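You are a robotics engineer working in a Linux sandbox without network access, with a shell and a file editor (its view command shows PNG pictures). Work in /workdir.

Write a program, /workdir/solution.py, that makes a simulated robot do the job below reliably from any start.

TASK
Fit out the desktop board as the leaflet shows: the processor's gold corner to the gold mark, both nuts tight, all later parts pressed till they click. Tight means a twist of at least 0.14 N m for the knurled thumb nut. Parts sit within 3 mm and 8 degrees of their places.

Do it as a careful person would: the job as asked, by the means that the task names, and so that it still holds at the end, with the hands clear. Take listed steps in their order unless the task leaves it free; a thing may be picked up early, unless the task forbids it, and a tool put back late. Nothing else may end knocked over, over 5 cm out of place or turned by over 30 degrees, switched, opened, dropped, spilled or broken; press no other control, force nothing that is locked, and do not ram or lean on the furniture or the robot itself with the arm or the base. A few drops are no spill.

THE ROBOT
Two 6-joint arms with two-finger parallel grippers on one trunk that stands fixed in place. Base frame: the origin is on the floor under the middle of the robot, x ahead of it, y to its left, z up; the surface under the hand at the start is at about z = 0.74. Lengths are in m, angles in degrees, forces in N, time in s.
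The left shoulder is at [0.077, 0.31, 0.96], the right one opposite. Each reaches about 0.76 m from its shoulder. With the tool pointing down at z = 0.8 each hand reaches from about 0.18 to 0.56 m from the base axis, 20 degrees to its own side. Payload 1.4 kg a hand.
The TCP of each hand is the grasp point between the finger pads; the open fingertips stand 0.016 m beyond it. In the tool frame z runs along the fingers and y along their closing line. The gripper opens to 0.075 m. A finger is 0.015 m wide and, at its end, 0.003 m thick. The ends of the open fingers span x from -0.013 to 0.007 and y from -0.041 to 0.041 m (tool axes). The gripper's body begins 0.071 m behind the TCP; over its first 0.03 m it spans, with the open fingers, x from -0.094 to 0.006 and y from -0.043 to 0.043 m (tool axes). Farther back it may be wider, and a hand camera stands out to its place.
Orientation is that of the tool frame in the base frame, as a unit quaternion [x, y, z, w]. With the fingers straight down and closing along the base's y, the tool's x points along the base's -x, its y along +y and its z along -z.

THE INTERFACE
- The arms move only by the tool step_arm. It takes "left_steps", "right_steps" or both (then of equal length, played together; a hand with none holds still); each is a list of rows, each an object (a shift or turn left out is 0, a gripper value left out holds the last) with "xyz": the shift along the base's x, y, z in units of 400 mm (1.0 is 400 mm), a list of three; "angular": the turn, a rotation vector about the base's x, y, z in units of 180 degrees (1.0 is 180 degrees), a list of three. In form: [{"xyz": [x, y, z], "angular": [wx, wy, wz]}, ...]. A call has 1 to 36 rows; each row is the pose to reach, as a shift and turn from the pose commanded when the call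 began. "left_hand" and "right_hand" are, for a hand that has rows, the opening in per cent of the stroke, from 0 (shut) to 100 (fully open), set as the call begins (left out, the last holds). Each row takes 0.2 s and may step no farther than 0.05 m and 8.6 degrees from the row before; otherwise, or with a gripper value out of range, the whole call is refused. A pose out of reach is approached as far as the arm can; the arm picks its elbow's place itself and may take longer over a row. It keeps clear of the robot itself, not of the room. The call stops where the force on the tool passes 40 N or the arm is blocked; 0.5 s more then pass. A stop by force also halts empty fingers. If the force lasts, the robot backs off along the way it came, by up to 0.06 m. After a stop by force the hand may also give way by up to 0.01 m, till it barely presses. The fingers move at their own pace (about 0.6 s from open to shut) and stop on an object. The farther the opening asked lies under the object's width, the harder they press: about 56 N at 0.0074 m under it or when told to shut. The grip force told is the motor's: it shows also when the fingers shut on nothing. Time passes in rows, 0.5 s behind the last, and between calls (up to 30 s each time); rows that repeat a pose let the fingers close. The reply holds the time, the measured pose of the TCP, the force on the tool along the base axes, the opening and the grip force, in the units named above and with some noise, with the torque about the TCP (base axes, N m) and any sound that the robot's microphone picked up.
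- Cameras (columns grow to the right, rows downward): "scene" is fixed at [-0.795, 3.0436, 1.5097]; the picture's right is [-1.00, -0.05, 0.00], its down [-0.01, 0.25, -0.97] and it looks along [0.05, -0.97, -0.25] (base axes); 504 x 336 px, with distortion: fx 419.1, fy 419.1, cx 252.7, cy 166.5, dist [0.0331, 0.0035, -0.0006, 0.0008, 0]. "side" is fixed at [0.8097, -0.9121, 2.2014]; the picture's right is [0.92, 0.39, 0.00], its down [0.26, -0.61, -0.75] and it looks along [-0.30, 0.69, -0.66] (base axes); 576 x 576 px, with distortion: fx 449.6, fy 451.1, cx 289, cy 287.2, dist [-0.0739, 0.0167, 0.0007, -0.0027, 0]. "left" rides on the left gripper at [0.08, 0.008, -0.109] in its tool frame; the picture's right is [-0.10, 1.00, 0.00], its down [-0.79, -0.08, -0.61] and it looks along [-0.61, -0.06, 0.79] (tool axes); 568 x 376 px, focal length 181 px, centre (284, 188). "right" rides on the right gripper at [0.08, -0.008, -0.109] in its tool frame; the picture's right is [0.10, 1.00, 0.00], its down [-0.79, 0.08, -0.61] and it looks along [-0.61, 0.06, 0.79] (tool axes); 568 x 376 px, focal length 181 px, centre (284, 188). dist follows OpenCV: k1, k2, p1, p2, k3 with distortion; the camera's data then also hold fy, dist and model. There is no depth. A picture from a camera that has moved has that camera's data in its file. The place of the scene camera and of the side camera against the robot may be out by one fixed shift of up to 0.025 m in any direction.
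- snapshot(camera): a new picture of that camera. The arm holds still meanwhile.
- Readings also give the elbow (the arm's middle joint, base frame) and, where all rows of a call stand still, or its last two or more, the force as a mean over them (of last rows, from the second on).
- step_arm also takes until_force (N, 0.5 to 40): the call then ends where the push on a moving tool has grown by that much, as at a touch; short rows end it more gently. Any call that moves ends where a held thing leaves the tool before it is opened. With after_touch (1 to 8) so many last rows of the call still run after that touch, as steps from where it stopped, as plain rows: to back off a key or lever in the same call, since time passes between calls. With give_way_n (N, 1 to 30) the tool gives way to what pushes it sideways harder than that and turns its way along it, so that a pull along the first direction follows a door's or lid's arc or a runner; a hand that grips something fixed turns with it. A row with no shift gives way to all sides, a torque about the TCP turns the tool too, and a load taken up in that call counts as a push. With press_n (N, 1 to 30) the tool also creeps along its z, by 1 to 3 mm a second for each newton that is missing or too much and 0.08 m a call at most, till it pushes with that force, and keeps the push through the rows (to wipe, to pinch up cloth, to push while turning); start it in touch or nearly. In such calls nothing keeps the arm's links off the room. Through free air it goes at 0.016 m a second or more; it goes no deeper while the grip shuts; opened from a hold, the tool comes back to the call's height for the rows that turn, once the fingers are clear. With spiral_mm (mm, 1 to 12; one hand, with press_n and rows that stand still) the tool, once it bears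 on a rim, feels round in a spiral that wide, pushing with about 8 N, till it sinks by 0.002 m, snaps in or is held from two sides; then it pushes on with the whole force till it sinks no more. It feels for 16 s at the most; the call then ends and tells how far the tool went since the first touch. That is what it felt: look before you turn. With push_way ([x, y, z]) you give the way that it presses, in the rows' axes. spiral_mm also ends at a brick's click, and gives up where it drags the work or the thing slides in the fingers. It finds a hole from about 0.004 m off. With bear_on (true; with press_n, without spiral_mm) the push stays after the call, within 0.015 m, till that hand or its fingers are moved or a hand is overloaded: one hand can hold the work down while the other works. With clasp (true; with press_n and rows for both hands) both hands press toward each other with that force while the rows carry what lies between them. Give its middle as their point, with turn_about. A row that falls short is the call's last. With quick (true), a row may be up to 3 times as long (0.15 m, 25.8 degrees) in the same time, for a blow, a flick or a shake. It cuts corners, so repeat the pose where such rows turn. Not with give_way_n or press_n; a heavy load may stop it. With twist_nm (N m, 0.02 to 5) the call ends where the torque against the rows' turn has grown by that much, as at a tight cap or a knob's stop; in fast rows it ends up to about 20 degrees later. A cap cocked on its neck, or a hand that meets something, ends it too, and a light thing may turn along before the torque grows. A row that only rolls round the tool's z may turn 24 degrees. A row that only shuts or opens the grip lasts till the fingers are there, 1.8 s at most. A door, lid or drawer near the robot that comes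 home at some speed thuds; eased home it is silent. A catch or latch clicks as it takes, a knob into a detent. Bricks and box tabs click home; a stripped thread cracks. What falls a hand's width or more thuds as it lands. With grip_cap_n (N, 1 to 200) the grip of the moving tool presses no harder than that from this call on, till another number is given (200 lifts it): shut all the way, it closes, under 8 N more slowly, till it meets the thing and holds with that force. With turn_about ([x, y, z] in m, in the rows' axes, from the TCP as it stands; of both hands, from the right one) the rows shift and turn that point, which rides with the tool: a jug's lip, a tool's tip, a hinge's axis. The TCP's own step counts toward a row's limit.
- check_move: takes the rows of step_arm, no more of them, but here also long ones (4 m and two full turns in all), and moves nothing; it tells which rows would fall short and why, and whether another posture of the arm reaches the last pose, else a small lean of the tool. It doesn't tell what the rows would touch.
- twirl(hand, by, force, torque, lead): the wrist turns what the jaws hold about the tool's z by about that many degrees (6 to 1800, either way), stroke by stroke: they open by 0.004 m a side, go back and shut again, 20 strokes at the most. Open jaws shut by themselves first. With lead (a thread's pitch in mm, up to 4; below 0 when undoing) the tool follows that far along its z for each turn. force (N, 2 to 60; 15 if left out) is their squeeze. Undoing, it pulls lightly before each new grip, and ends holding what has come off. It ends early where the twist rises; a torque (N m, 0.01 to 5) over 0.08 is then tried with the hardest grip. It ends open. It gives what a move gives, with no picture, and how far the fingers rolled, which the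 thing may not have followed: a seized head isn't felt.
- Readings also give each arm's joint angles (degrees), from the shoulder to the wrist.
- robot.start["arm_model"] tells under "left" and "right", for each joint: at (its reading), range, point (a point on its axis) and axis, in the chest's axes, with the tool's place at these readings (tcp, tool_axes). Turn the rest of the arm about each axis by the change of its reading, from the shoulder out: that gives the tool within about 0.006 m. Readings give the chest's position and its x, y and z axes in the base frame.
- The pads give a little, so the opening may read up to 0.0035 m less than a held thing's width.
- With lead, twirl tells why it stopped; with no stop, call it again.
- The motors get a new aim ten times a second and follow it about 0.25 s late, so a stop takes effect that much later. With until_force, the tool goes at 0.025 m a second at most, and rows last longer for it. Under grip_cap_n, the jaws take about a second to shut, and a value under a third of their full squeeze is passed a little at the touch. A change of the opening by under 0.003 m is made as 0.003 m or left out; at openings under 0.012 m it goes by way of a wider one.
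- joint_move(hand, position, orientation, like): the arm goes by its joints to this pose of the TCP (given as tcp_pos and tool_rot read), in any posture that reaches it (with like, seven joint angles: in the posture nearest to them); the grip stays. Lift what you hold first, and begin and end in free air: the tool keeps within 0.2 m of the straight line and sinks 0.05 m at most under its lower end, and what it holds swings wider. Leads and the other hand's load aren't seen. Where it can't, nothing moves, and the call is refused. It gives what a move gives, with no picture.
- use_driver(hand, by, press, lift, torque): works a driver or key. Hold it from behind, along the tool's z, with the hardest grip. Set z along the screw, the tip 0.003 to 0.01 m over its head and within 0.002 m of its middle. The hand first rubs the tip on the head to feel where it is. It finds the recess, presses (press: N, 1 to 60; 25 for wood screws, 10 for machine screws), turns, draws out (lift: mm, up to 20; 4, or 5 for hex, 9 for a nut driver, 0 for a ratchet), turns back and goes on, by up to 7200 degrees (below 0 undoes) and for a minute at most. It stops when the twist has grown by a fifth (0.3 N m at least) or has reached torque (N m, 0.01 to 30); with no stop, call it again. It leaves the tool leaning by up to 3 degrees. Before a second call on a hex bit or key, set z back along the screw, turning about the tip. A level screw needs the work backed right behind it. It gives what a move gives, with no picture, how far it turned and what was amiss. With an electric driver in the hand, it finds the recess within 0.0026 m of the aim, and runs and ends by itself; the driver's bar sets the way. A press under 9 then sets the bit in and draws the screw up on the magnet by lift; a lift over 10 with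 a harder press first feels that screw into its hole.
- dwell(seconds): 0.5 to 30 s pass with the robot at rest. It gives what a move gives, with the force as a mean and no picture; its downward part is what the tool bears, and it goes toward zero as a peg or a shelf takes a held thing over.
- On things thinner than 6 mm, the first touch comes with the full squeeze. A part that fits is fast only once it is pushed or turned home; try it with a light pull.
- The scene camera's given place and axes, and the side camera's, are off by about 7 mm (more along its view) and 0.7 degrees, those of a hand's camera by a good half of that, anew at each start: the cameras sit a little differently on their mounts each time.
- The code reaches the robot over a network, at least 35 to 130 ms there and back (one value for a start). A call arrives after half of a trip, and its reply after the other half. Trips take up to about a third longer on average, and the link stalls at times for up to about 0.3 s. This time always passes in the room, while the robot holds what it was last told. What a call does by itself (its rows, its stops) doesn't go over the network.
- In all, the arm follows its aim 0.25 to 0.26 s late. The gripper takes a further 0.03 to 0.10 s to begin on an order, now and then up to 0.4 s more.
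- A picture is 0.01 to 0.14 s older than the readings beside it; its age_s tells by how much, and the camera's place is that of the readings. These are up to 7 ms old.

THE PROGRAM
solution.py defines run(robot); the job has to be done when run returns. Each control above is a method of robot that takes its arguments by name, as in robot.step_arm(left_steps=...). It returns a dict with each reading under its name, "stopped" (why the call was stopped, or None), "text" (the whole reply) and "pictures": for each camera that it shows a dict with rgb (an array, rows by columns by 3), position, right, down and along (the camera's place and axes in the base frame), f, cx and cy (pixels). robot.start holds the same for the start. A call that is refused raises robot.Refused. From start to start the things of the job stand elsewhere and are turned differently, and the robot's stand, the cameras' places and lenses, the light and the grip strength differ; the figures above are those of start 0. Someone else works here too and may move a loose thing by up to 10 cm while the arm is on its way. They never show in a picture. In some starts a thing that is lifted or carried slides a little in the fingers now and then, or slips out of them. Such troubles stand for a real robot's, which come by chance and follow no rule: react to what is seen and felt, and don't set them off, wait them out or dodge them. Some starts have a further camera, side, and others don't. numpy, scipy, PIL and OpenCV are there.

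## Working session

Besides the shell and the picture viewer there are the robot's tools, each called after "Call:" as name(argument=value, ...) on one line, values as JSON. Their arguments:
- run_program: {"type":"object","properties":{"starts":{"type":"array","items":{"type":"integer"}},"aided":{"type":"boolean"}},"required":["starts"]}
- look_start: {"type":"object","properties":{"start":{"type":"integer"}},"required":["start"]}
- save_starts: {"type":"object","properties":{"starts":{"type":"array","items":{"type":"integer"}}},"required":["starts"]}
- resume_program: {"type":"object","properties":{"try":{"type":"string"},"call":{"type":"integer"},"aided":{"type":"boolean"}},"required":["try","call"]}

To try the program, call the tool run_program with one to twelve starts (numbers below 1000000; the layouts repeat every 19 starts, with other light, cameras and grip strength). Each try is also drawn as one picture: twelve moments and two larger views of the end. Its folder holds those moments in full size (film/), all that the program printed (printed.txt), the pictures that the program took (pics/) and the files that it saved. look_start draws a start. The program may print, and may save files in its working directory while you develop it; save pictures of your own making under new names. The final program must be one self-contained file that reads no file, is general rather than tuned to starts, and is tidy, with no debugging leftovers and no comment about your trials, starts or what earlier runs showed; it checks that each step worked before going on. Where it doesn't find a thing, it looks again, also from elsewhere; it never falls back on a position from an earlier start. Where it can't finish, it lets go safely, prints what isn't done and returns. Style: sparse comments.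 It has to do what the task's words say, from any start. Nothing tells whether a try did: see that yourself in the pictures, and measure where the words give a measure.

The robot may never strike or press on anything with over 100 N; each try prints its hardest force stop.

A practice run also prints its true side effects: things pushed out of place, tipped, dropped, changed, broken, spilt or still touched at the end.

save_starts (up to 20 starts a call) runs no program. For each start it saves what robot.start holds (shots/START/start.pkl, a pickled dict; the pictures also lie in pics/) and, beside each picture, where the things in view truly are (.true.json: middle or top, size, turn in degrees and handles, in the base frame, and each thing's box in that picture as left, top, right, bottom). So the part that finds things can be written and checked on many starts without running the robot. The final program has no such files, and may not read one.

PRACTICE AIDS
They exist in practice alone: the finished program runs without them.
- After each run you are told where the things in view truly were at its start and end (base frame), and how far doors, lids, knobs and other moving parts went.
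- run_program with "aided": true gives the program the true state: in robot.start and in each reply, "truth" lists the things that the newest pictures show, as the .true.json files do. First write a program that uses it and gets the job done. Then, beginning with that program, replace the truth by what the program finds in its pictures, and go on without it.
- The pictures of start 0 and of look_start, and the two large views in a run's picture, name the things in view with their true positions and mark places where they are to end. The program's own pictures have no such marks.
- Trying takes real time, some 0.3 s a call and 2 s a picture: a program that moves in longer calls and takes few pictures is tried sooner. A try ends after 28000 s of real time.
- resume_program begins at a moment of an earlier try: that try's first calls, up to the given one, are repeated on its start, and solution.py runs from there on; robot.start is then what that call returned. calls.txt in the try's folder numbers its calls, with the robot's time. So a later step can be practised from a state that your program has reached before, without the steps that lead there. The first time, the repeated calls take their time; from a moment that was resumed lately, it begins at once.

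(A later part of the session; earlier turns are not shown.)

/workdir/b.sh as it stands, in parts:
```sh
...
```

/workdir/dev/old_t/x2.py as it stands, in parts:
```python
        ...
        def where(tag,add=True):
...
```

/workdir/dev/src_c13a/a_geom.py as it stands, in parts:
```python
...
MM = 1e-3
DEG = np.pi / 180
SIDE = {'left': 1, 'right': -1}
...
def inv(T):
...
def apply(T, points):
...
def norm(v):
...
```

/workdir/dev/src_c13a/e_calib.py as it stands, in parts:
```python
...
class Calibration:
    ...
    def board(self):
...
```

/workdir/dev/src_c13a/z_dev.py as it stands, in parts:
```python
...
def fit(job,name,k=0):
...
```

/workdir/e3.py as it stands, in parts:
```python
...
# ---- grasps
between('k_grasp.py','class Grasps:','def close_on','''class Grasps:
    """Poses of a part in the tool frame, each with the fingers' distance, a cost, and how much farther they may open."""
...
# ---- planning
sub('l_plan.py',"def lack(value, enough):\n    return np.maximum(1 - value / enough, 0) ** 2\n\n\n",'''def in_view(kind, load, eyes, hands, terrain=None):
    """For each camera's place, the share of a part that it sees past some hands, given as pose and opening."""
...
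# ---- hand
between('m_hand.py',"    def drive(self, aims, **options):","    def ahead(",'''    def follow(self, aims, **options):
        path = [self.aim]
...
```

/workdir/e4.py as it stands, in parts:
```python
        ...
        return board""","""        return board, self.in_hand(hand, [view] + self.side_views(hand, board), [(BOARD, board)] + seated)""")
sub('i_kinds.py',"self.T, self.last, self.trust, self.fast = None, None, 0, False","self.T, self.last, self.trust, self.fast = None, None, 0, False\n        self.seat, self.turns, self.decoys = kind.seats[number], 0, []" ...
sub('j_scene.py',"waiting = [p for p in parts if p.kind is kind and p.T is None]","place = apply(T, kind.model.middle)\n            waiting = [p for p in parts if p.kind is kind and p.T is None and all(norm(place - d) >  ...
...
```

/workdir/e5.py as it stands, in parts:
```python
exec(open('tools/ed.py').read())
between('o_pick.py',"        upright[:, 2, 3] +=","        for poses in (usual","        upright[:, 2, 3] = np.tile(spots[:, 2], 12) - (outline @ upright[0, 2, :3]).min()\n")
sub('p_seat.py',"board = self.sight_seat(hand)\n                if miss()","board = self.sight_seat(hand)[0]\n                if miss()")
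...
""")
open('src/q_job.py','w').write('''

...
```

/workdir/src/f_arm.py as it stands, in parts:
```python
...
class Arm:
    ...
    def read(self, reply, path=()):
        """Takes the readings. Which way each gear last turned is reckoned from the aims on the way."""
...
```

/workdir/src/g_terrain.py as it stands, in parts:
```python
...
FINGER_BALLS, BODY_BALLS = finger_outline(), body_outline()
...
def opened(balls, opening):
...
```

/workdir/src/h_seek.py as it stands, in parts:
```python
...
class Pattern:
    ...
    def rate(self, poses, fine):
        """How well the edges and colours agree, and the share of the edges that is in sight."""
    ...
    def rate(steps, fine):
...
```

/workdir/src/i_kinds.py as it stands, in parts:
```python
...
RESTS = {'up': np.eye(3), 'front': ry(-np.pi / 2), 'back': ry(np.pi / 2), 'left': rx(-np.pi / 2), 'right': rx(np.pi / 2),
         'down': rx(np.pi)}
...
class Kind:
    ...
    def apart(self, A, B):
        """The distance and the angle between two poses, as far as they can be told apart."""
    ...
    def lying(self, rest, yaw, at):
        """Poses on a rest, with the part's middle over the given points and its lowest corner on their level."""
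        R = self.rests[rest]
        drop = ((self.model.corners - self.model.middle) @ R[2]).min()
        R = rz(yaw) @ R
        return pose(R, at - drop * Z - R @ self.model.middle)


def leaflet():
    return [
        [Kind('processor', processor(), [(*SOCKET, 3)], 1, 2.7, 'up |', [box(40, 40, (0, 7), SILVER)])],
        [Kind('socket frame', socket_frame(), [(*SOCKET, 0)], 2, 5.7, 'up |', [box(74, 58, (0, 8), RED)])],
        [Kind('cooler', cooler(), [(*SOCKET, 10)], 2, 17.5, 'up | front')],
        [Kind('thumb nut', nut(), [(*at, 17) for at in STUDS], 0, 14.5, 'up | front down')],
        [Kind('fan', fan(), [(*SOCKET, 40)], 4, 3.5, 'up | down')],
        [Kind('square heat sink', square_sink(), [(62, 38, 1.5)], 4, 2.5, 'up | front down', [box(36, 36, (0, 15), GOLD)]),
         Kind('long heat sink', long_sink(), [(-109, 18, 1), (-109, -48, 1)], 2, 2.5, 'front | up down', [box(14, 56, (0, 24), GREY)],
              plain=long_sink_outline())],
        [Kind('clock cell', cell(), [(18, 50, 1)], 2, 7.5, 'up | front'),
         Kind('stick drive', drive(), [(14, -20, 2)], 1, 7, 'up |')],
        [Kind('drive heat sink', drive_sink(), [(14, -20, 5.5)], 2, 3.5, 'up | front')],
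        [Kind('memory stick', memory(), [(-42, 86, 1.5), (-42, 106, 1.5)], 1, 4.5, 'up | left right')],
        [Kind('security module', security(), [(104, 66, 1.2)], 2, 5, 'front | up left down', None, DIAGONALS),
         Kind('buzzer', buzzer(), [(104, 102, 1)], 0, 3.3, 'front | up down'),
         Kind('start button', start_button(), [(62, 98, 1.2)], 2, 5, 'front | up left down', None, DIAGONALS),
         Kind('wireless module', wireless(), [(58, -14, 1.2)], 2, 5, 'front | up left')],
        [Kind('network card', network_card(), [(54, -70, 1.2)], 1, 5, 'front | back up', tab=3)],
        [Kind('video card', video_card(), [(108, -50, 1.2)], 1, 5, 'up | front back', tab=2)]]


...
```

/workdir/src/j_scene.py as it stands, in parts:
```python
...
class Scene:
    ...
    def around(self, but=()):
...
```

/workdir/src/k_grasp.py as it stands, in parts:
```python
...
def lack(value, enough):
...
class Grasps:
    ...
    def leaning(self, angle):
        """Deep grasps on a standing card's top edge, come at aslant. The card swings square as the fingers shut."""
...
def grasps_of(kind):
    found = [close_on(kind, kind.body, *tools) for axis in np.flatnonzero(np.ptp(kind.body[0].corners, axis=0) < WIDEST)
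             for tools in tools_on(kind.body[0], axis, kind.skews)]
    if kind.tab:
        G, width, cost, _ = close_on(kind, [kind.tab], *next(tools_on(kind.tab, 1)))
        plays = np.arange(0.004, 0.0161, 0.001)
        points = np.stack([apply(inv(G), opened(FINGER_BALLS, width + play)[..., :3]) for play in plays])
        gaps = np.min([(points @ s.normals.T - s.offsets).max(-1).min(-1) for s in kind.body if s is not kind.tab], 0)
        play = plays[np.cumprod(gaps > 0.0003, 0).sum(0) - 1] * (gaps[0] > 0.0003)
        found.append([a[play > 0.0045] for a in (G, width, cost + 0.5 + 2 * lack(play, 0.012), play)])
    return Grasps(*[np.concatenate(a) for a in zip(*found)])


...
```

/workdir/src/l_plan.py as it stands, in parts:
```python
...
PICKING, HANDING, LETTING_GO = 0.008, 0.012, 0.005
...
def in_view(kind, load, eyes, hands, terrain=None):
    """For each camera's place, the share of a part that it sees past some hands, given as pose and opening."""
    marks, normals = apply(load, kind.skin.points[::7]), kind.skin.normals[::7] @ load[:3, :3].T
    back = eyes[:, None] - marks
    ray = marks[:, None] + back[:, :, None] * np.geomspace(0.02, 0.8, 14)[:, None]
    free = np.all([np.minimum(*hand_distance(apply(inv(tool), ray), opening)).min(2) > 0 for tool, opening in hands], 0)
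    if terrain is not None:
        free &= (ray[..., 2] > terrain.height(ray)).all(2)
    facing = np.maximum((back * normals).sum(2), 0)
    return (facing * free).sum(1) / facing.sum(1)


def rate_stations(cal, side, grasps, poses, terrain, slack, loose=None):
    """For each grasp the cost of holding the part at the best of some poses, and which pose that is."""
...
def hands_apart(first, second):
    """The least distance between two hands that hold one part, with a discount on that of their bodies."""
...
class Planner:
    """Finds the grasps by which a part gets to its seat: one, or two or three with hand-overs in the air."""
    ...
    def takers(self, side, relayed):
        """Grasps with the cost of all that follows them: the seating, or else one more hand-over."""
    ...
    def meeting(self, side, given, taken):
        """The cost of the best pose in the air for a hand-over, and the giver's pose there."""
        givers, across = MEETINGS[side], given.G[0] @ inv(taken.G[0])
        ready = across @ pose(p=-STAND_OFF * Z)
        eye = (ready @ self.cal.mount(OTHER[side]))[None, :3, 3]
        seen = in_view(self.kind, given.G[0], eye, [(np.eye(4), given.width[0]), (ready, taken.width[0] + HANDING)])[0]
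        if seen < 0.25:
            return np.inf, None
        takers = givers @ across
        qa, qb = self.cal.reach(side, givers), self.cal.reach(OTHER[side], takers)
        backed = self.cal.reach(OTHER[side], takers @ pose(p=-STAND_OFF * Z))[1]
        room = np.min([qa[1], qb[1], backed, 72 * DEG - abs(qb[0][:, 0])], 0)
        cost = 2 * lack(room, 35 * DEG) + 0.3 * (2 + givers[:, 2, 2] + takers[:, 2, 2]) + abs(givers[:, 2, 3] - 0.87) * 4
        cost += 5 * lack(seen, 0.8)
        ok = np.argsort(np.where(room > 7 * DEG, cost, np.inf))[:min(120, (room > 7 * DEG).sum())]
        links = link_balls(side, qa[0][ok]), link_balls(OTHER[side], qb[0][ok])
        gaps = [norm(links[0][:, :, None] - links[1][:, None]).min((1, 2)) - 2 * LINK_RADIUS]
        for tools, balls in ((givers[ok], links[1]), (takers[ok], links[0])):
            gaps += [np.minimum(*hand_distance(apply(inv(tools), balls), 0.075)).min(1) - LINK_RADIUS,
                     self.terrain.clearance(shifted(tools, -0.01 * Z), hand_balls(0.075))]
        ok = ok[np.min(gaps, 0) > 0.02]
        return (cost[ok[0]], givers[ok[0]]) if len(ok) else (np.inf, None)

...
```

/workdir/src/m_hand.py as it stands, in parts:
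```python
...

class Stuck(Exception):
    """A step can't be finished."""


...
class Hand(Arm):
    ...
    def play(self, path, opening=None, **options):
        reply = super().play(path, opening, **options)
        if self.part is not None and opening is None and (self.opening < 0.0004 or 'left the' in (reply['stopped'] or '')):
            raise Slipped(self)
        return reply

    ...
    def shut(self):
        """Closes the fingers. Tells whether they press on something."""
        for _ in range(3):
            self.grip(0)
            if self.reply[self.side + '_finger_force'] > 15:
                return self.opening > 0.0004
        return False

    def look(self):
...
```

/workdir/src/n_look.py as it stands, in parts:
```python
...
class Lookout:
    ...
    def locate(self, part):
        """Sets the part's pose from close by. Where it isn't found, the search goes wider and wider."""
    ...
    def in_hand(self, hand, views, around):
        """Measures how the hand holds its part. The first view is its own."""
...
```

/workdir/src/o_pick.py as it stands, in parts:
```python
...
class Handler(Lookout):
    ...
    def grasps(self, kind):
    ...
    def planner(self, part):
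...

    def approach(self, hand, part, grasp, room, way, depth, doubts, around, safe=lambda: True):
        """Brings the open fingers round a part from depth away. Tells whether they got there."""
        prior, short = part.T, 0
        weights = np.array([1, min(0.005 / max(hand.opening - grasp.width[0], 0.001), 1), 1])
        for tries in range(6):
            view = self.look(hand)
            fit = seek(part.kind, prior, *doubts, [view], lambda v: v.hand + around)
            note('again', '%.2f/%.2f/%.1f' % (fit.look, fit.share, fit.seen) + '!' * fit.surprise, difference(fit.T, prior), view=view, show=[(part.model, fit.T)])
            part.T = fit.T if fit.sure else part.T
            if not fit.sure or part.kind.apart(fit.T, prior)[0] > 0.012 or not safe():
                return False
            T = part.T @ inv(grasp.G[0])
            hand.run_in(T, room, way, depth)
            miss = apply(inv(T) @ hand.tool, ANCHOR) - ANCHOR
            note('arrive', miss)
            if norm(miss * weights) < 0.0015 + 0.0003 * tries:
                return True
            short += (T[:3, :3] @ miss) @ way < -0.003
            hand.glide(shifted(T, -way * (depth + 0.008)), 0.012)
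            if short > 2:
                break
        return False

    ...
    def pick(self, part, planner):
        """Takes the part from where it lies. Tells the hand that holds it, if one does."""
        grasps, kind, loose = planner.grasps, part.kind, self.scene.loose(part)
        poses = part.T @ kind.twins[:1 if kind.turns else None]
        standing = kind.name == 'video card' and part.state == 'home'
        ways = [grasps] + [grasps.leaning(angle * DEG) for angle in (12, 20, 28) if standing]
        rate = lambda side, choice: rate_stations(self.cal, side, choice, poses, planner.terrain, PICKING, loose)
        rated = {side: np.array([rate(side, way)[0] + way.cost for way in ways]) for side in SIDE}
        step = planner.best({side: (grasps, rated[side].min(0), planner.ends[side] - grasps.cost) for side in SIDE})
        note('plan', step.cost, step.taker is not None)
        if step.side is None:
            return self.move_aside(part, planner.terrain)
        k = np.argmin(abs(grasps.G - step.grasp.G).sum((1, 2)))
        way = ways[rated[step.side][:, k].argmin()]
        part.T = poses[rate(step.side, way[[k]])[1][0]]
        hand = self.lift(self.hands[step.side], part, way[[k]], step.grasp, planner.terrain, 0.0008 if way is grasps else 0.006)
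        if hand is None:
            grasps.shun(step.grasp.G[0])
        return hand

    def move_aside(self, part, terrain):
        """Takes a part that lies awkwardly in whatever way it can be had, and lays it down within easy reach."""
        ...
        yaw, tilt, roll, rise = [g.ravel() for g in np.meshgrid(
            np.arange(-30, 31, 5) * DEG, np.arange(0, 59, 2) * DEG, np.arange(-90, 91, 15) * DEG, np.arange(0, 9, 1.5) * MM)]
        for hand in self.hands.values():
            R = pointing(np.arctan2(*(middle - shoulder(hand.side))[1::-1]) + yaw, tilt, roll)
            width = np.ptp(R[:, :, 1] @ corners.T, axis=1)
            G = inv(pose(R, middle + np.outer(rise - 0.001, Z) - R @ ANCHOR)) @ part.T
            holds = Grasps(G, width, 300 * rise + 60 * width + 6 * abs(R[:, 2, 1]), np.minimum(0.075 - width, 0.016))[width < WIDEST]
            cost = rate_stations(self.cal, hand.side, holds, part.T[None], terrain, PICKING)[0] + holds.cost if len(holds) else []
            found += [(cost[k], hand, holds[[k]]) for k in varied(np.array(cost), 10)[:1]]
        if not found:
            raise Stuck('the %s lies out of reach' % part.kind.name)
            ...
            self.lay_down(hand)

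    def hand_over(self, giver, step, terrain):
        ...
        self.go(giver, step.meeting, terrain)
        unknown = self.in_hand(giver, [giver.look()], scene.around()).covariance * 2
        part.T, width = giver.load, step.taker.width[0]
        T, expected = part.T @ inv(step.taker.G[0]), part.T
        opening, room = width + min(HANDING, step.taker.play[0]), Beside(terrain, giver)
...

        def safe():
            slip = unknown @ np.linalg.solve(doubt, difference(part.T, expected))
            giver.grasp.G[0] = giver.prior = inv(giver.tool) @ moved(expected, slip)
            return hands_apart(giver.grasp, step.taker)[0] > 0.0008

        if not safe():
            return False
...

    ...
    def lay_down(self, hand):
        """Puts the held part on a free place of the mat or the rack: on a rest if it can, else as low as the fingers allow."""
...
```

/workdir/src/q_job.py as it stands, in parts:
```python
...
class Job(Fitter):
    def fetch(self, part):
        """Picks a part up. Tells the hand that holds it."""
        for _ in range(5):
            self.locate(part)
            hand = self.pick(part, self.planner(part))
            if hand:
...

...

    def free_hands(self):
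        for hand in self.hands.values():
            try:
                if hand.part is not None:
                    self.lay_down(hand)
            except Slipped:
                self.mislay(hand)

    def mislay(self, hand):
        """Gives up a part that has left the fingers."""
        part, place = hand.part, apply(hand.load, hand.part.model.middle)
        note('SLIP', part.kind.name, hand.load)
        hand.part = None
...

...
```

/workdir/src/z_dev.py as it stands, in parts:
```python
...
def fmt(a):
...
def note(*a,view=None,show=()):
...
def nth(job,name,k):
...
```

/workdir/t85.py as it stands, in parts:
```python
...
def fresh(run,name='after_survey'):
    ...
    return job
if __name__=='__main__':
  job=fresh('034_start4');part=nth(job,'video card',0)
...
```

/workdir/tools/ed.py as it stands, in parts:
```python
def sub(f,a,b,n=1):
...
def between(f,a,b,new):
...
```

```bash
cd /workdir && cp -r src dev/src_c14a && cat > /tmp/e.py <<'E'
exec(open('/workdir/tools/ed.py').read())
sub('i_kinds.py',"R = self.rests[rest]\n        drop","R = RESTS[rest]\n        drop")
sub('m_hand.py',"(self.opening < 0.0004 or","(self.opening < SHUT or")
sub('m_hand.py',"return self.opening > 0.0004","return self.opening > SHUT")
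sub('m_hand.py',"class Stuck(Exception):","SHUT = 0.00005\n\n\nclass Stuck(Exception):")
sub('k_grasp.py',"""        points = np.stack([apply(inv(G), opened(FINGER_BALLS, width + play)[..., :3]) for play in plays])
""","""        guarded = np.vstack([FINGER_BALLS + shift for shift in MM * np.array([(2, 0, 1.5, 0), (-2, 0, 1.5, 0)])])
        points = np.stack([apply(inv(G), opened(guarded, width + play)[..., :3]) for play in plays])
""")
sub('o_pick.py',"""        rated = {side: np.array([rate(side, way)[0] + way.cost for way in ways]) for side in SIDE}
""","""        pinches = np.where((grasps.width < 0.0015) & (part.T[2, 2] < 0.9), np.inf, 0)
        rated = {side: np.array([rate(side, way)[0] + way.cost + pinches for way in ways]) for side in SIDE}
""")
sub('l_plan.py',"""    facing = np.maximum((back * normals).sum(2), 0)
    return (facing * free).sum(1) / facing.sum(1)""","""    facing = np.maximum((back * normals).sum(2) / norm(back), 0)
    return (facing * free).mean(1) / np.maximum(facing.mean(1), np.sqrt(0.25 * facing.mean(1)))""")
sub('l_plan.py',"        cost += 5 * lack(seen, 0.8)\n","        cost += 5 * lack(seen, 0.8) + 3 * lack(np.minimum(givers[:, 0, 3], takers[:, 0, 3]) - 0.28, 0.1)\n")
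sub('o_pick.py',"around, safe=lambda: True):","around, safe=lambda fit: fit.sure):")
sub('o_pick.py',"""            part.T = fit.T if fit.sure else part.T
            if not fit.sure or part.kind.apart(fit.T, prior)[0] > 0.012 or not safe():
""","""            part.T = fit.T if fit.sure or not fit.surprise else part.T
            if part.kind.apart(part.T, prior)[0] > 0.012 or not safe(fit):
""")
sub('o_pick.py',"""        unknown = self.in_hand(giver, [giver.look()], scene.around()).covariance * 2
        part.T, width = giver.load, step.taker.width[0]
""","""        own = self.in_hand(giver, [giver.look()], scene.around())
        part.T, width, unknown = giver.load, step.taker.width[0], own.covariance * 2
""")
sub('o_pick.py',"        def safe():\n","        def safe(fit):\n")
sub('o_pick.py',"return hands_apart(giver.grasp, step.taker)[0] > 0.0008\n\n        if not safe():","return (fit.sure or own.sure) and hands_apart(giver.grasp, step.taker)[0] > 0.0008\n\n        if hands_apart(giver.grasp, step.taker)[0] < 0.0008:")
between('q_job.py',"    def free_hands(self):","    def mislay","""    def free_hands(self):
        for hand in list(self.hands.values()) * 2:
            try:
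                if hand.part is not None:
                    self.lay_down(hand)
            except Slipped:
                self.mislay(hand)
            except Exception as trouble:
                note('STUCK', trouble if isinstance(trouble, Stuck) else traceback.format_exc()[-700:])
                print('The %s hand cannot let go: %s' % (hand.side, trouble))

""")
sub('q_job.py',"""        for _ in range(5):
            self.locate(part)
""","""        for hand in self.hands.values():
            if hand.part is part:
                return hand
        if any(hand.part for hand in self.hands.values()):
            raise Stuck('a hand is not free')
        for _ in range(5):
            self.locate(part)
""")
E
cat tools/ed.py; python3 /tmp/e.py && sed -n '/def free_hands/,/def mislay/p' src/q_job.py && ./mk.sh x9.py && cat > /tmp/t.py <<'E'
exec(open('/workdir/t85.py').read().split("if __name__")[0])
job=fresh('036_start23')
for name in('network card','video card'):
    part=nth(job,name,0);g=job.grasps(part.kind);print(name,len(g),(g.width<.0015).sum())
    for p in job.scene.parts:
        if p.kind.name not in('network card','video card') and p.state!='seated': p.T=job.scene.board@p.seat;p.state='seated'
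    class Done(Exception): pass
    def lift(hand,part,entry,grasp,*a):
        print(hand.side,fmt(part.T@inv(entry.G[0])),entry.width,grasp.width);raise Done
    job.lift=lift;t=time.time();pl=job.planner(part)
    print({s:e.min().round(1) for s,e in pl.ends.items()},[pl.grasps.width[e.argmin()] for e in pl.ends.values()])
    try: job.pick(part,pl)
    except (Done,Stuck) as e: print(repr(e),round(time.time()-t))
    part.T=job.scene.board@part.seat;part.state='seated'
E
python3 /tmp/t.py
```

```text
def sub(f,a,b,n=1):
    s=open('/workdir/src/'+f).read();assert a in s,(f,a);open('/workdir/src/'+f,'w').write(s.replace(a,b) if n==0 else s.replace(a,b,n))
def between(f,a,b,new):
    s=open('/workdir/src/'+f).read();i=s.index(a);j=s.index(b,i+1) if b else len(s);open('/workdir/src/'+f,'w').write(s[:i]+new+s[j:])
    def free_hands(self):
        for hand in list(self.hands.values()) * 2:
            try:
                if hand.part is not None:
                    self.lay_down(hand)
            except Slipped:
                self.mislay(hand)
            except Exception as trouble:
                note('STUCK', trouble if isinstance(trouble, Stuck) else traceback.format_exc()[-700:])
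                print('The %s hand cannot let go: %s' % (hand.side, trouble))

    def mislay(self, hand):
network card 6725 478
{'left': np.float64(2.5), 'right': np.float64(0.5)} [np.float32(0.069), np.float32(0.002)]
plan inf False
left at[320 143 759] z[-0. -0. -1.] y[-0.16  0.99  0.  ] [0.05] [0.05]
Done() 3
video card 6807 1183
{'left': np.float64(3.0), 'right': np.float64(1.6)} [np.float32(0.016500002), np.float32(0.0012000054)]
plan inf False
left at[599 261 795] z[ 0.1  -0.01 -0.99] y[-0.99  0.07 -0.1 ] [0.03] [0.03]
Done() 1
```

```bash
cd /workdir && ./b.sh 036_start23 | grep -E "plan|pick|=====" | head -8; cat >> /tmp/t.py <<'E'
    if name[0]=='v':
        part.T=T0
E
cat > /tmp/t.py <<'E'
exec(open('/workdir/t85.py').read().split("if __name__")[0])
job=fresh('036_start23')
part=nth(job,'video card',0);print(part.state,fmt(part.T),len(job.scene.walls))
pl=job.planner(part);g=pl.grasps
loose=job.scene.loose(part)
for side in SIDE:
    for way in [g]+[g.leaning(a*DEG) for a in(12,20,28)]:
        c=rate_stations(job.cal,side,way,part.T[None],pl.terrain,PICKING,loose)[0]+way.cost;print(side,np.isfinite(c).sum(),c.min())
old=Planner.meeting
def m(s,side,a,b):
    r=old(s,side,a,b);print('meet',r[0]);return r
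Planner.meeting=m
class Done(Exception): pass
def lift(hand,part,entry,grasp,*a):
    print(hand.side,fmt(part.T@inv(entry.G[0])),entry.width,grasp.width);raise Done
job.lift=lift
try: job.pick(part,pl)
except Done: pass
E
python3 /tmp/t.py | head -30
```

```text
35 ===== network card 0
37 plan 5.66 True
37 pick network card left at[285 149 763] z[-0.13 0.05 -0.99] 1.2mm 17.2mm 20.0mm
51 plan 5.76 True
51 pick network card left at[287 142 763] z[0.06 -0.51 -0.86] 1.2mm 17.2mm 20.0mm
65 plan 6.40 True
65 pick network card left at[328 136 763] z[-0.16 0.14 -0.98] 69.0mm 75.0mm 20.0mm
109 ===== video card 0
home at[608 255 745] z[ 0. -0.  1.] y[0. 1. 0.] 1
left 106 1.588188949723762
left 252 2.0853018302580737
left 271 2.2479828762173435
left 275 2.421638856324778
right 0 inf
right 0 inf
right 0 inf
right 0 inf
meet inf
meet inf
meet inf
meet inf
meet inf
meet inf
meet inf
meet inf
meet inf
meet inf
meet inf
meet inf
meet inf
meet inf
meet inf
meet inf
meet inf
meet inf
meet inf
meet inf
meet inf
```

```bash
cd /workdir && sed -i 's/^old=Planner.meeting/iv=in_view\ndef in_view(*a):\n    r=iv(*a);print("seen",r);return r\nold=Planner.meeting/' /tmp/t.py && python3 /tmp/t.py | sed -n 10,22p; grep -n "def norm" -A3 src/a_geom.py; grep -n "class Skin" -A16 src/*.py
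```

```text
seen [0.01]
meet inf
seen [0.01]
meet inf
seen [0.01]
meet inf
seen [0.01]
meet inf
seen [0.01]
meet inf
seen [0.01]
meet inf
seen [0.01]
78:def norm(v):
79-    return np.linalg.norm(v, axis=-1)
80-
81-
src/h_find.py:80:class Skin:
src/h_find.py-81-    """Points spread over a model's outside, with the area, direction and colour of each."""
src/h_find.py-82-
src/h_find.py-83-    def __init__(self, model):
src/h_find.py-84-        size = model.high - model.low
src/h_find.py-85-        pitch = np.sqrt((size * np.roll(size, 1)).sum() / 130)
src/h_find.py-86-        frame = (WIDTH // 2 - 16, HEIGHT // 2 - 16, WIDTH // 2 + 16, HEIGHT // 2 + 16)
src/h_find.py-87-        pixels = np.stack(np.meshgrid(np.arange(frame[0], frame[2]), np.arange(frame[1], frame[3])), -1).astype(float)
src/h_find.py-88-        points, normals, colours = [], [], []
src/h_find.py-89-        for R in [np.eye(3), rx(np.pi)] + [turn(axis, s * np.pi / 2) for axis in (0, 1) for s in (1, -1)]:
src/h_find.py-90-            camera = pose(R @ rz(0.4), model.middle - R[:, 2] * (pitch * FOCAL + size @ abs(R[:, 2]) / 2))
src/h_find.py-91-            _, face, near, _ = render([(model, np.eye(4))], camera, frame, 1)
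src/h_find.py-92-            points.append(camera[:3, 3] + rays(camera, pixels[face > 0]) / near[face > 0][:, None])
src/h_find.py-93-            normals.append(np.tile(-R[:, 2] * pitch ** 2, (len(points[-1]), 1)))
src/h_find.py-94-            colours.append(model.colours[face[face > 0] - 1])
src/h_find.py-95-        self.points, self.normals = np.vstack(points), np.vstack(normals)
src/h_find.py-96-        self.palette, self.shades = np.unique(np.vstack(colours), axis=0, return_inverse=True)
```

```bash
cd /workdir && python3 - <<'E'
exec(open('/workdir/tools/ed.py').read())
sub('l_plan.py',"(back * normals).sum(2) / norm(back), 0)","(back * normals).sum(2) / norm(back) / norm(normals), 0)")
E
python3 /tmp/t.py | sed -n 10,22p | tr '\n' ' '; cat > /tmp/t.py <<'E'
exec(open('/workdir/t85.py').read().split("if __name__")[0])
job=fresh('036_start23')
for name in('network card','video card'):
    part=nth(job,name,0);g=job.grasps(part.kind)
    for p in job.scene.parts:
        if p.kind.name not in('network card','video card') and p.state!='seated': p.T=job.scene.board@p.seat;p.state='seated'
    class Done(Exception): pass
    def lift(hand,part,entry,grasp,*a):
        print(hand.side,fmt(part.T@inv(entry.G[0])),entry.width,grasp.width);raise Done
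    job.lift=lift;t=time.time();pl=job.planner(part);b=Planner.best
    def best(s,st):
        r=b(s,st);print('taker',r.taker.width,fmt(r.meeting));return r
    Planner.best=best
    try: job.pick(part,pl)
    except (Done,Stuck) as e: print(repr(e),round(time.time()-t))
    Planner.best=b
    part.T=job.scene.board@part.seat;part.state='seated'
E
python3 /tmp/t.py; ./mk.sh x9.py
```

```text
seen [0.99] meet 0.5237399443391557 seen [0.99] meet 0.5237399443391557 plan 8.17 True left at[599 268 810] z[ 0.18 -0.5  -0.85] y[-0.98  0.   -0.21] [0.02] [0.02] taker [0.] at[376  18 914] z[-0.37 -0.67 -0.65] y[-0.24  0.74 -0.63]
plan 6.14 True
left at[321 143 765] z[ 0. -0. -1.] y[0.97 0.24 0.  ] [0.07] [0.07]
Done() 0
taker [0.] at[441  58 865] z[-0.15 -0.19 -0.97] y[-0.96  0.24  0.1 ]
plan 8.17 True
left at[599 268 810] z[ 0.18 -0.5  -0.85] y[-0.98  0.   -0.21] [0.02] [0.02]
Done() 1
```

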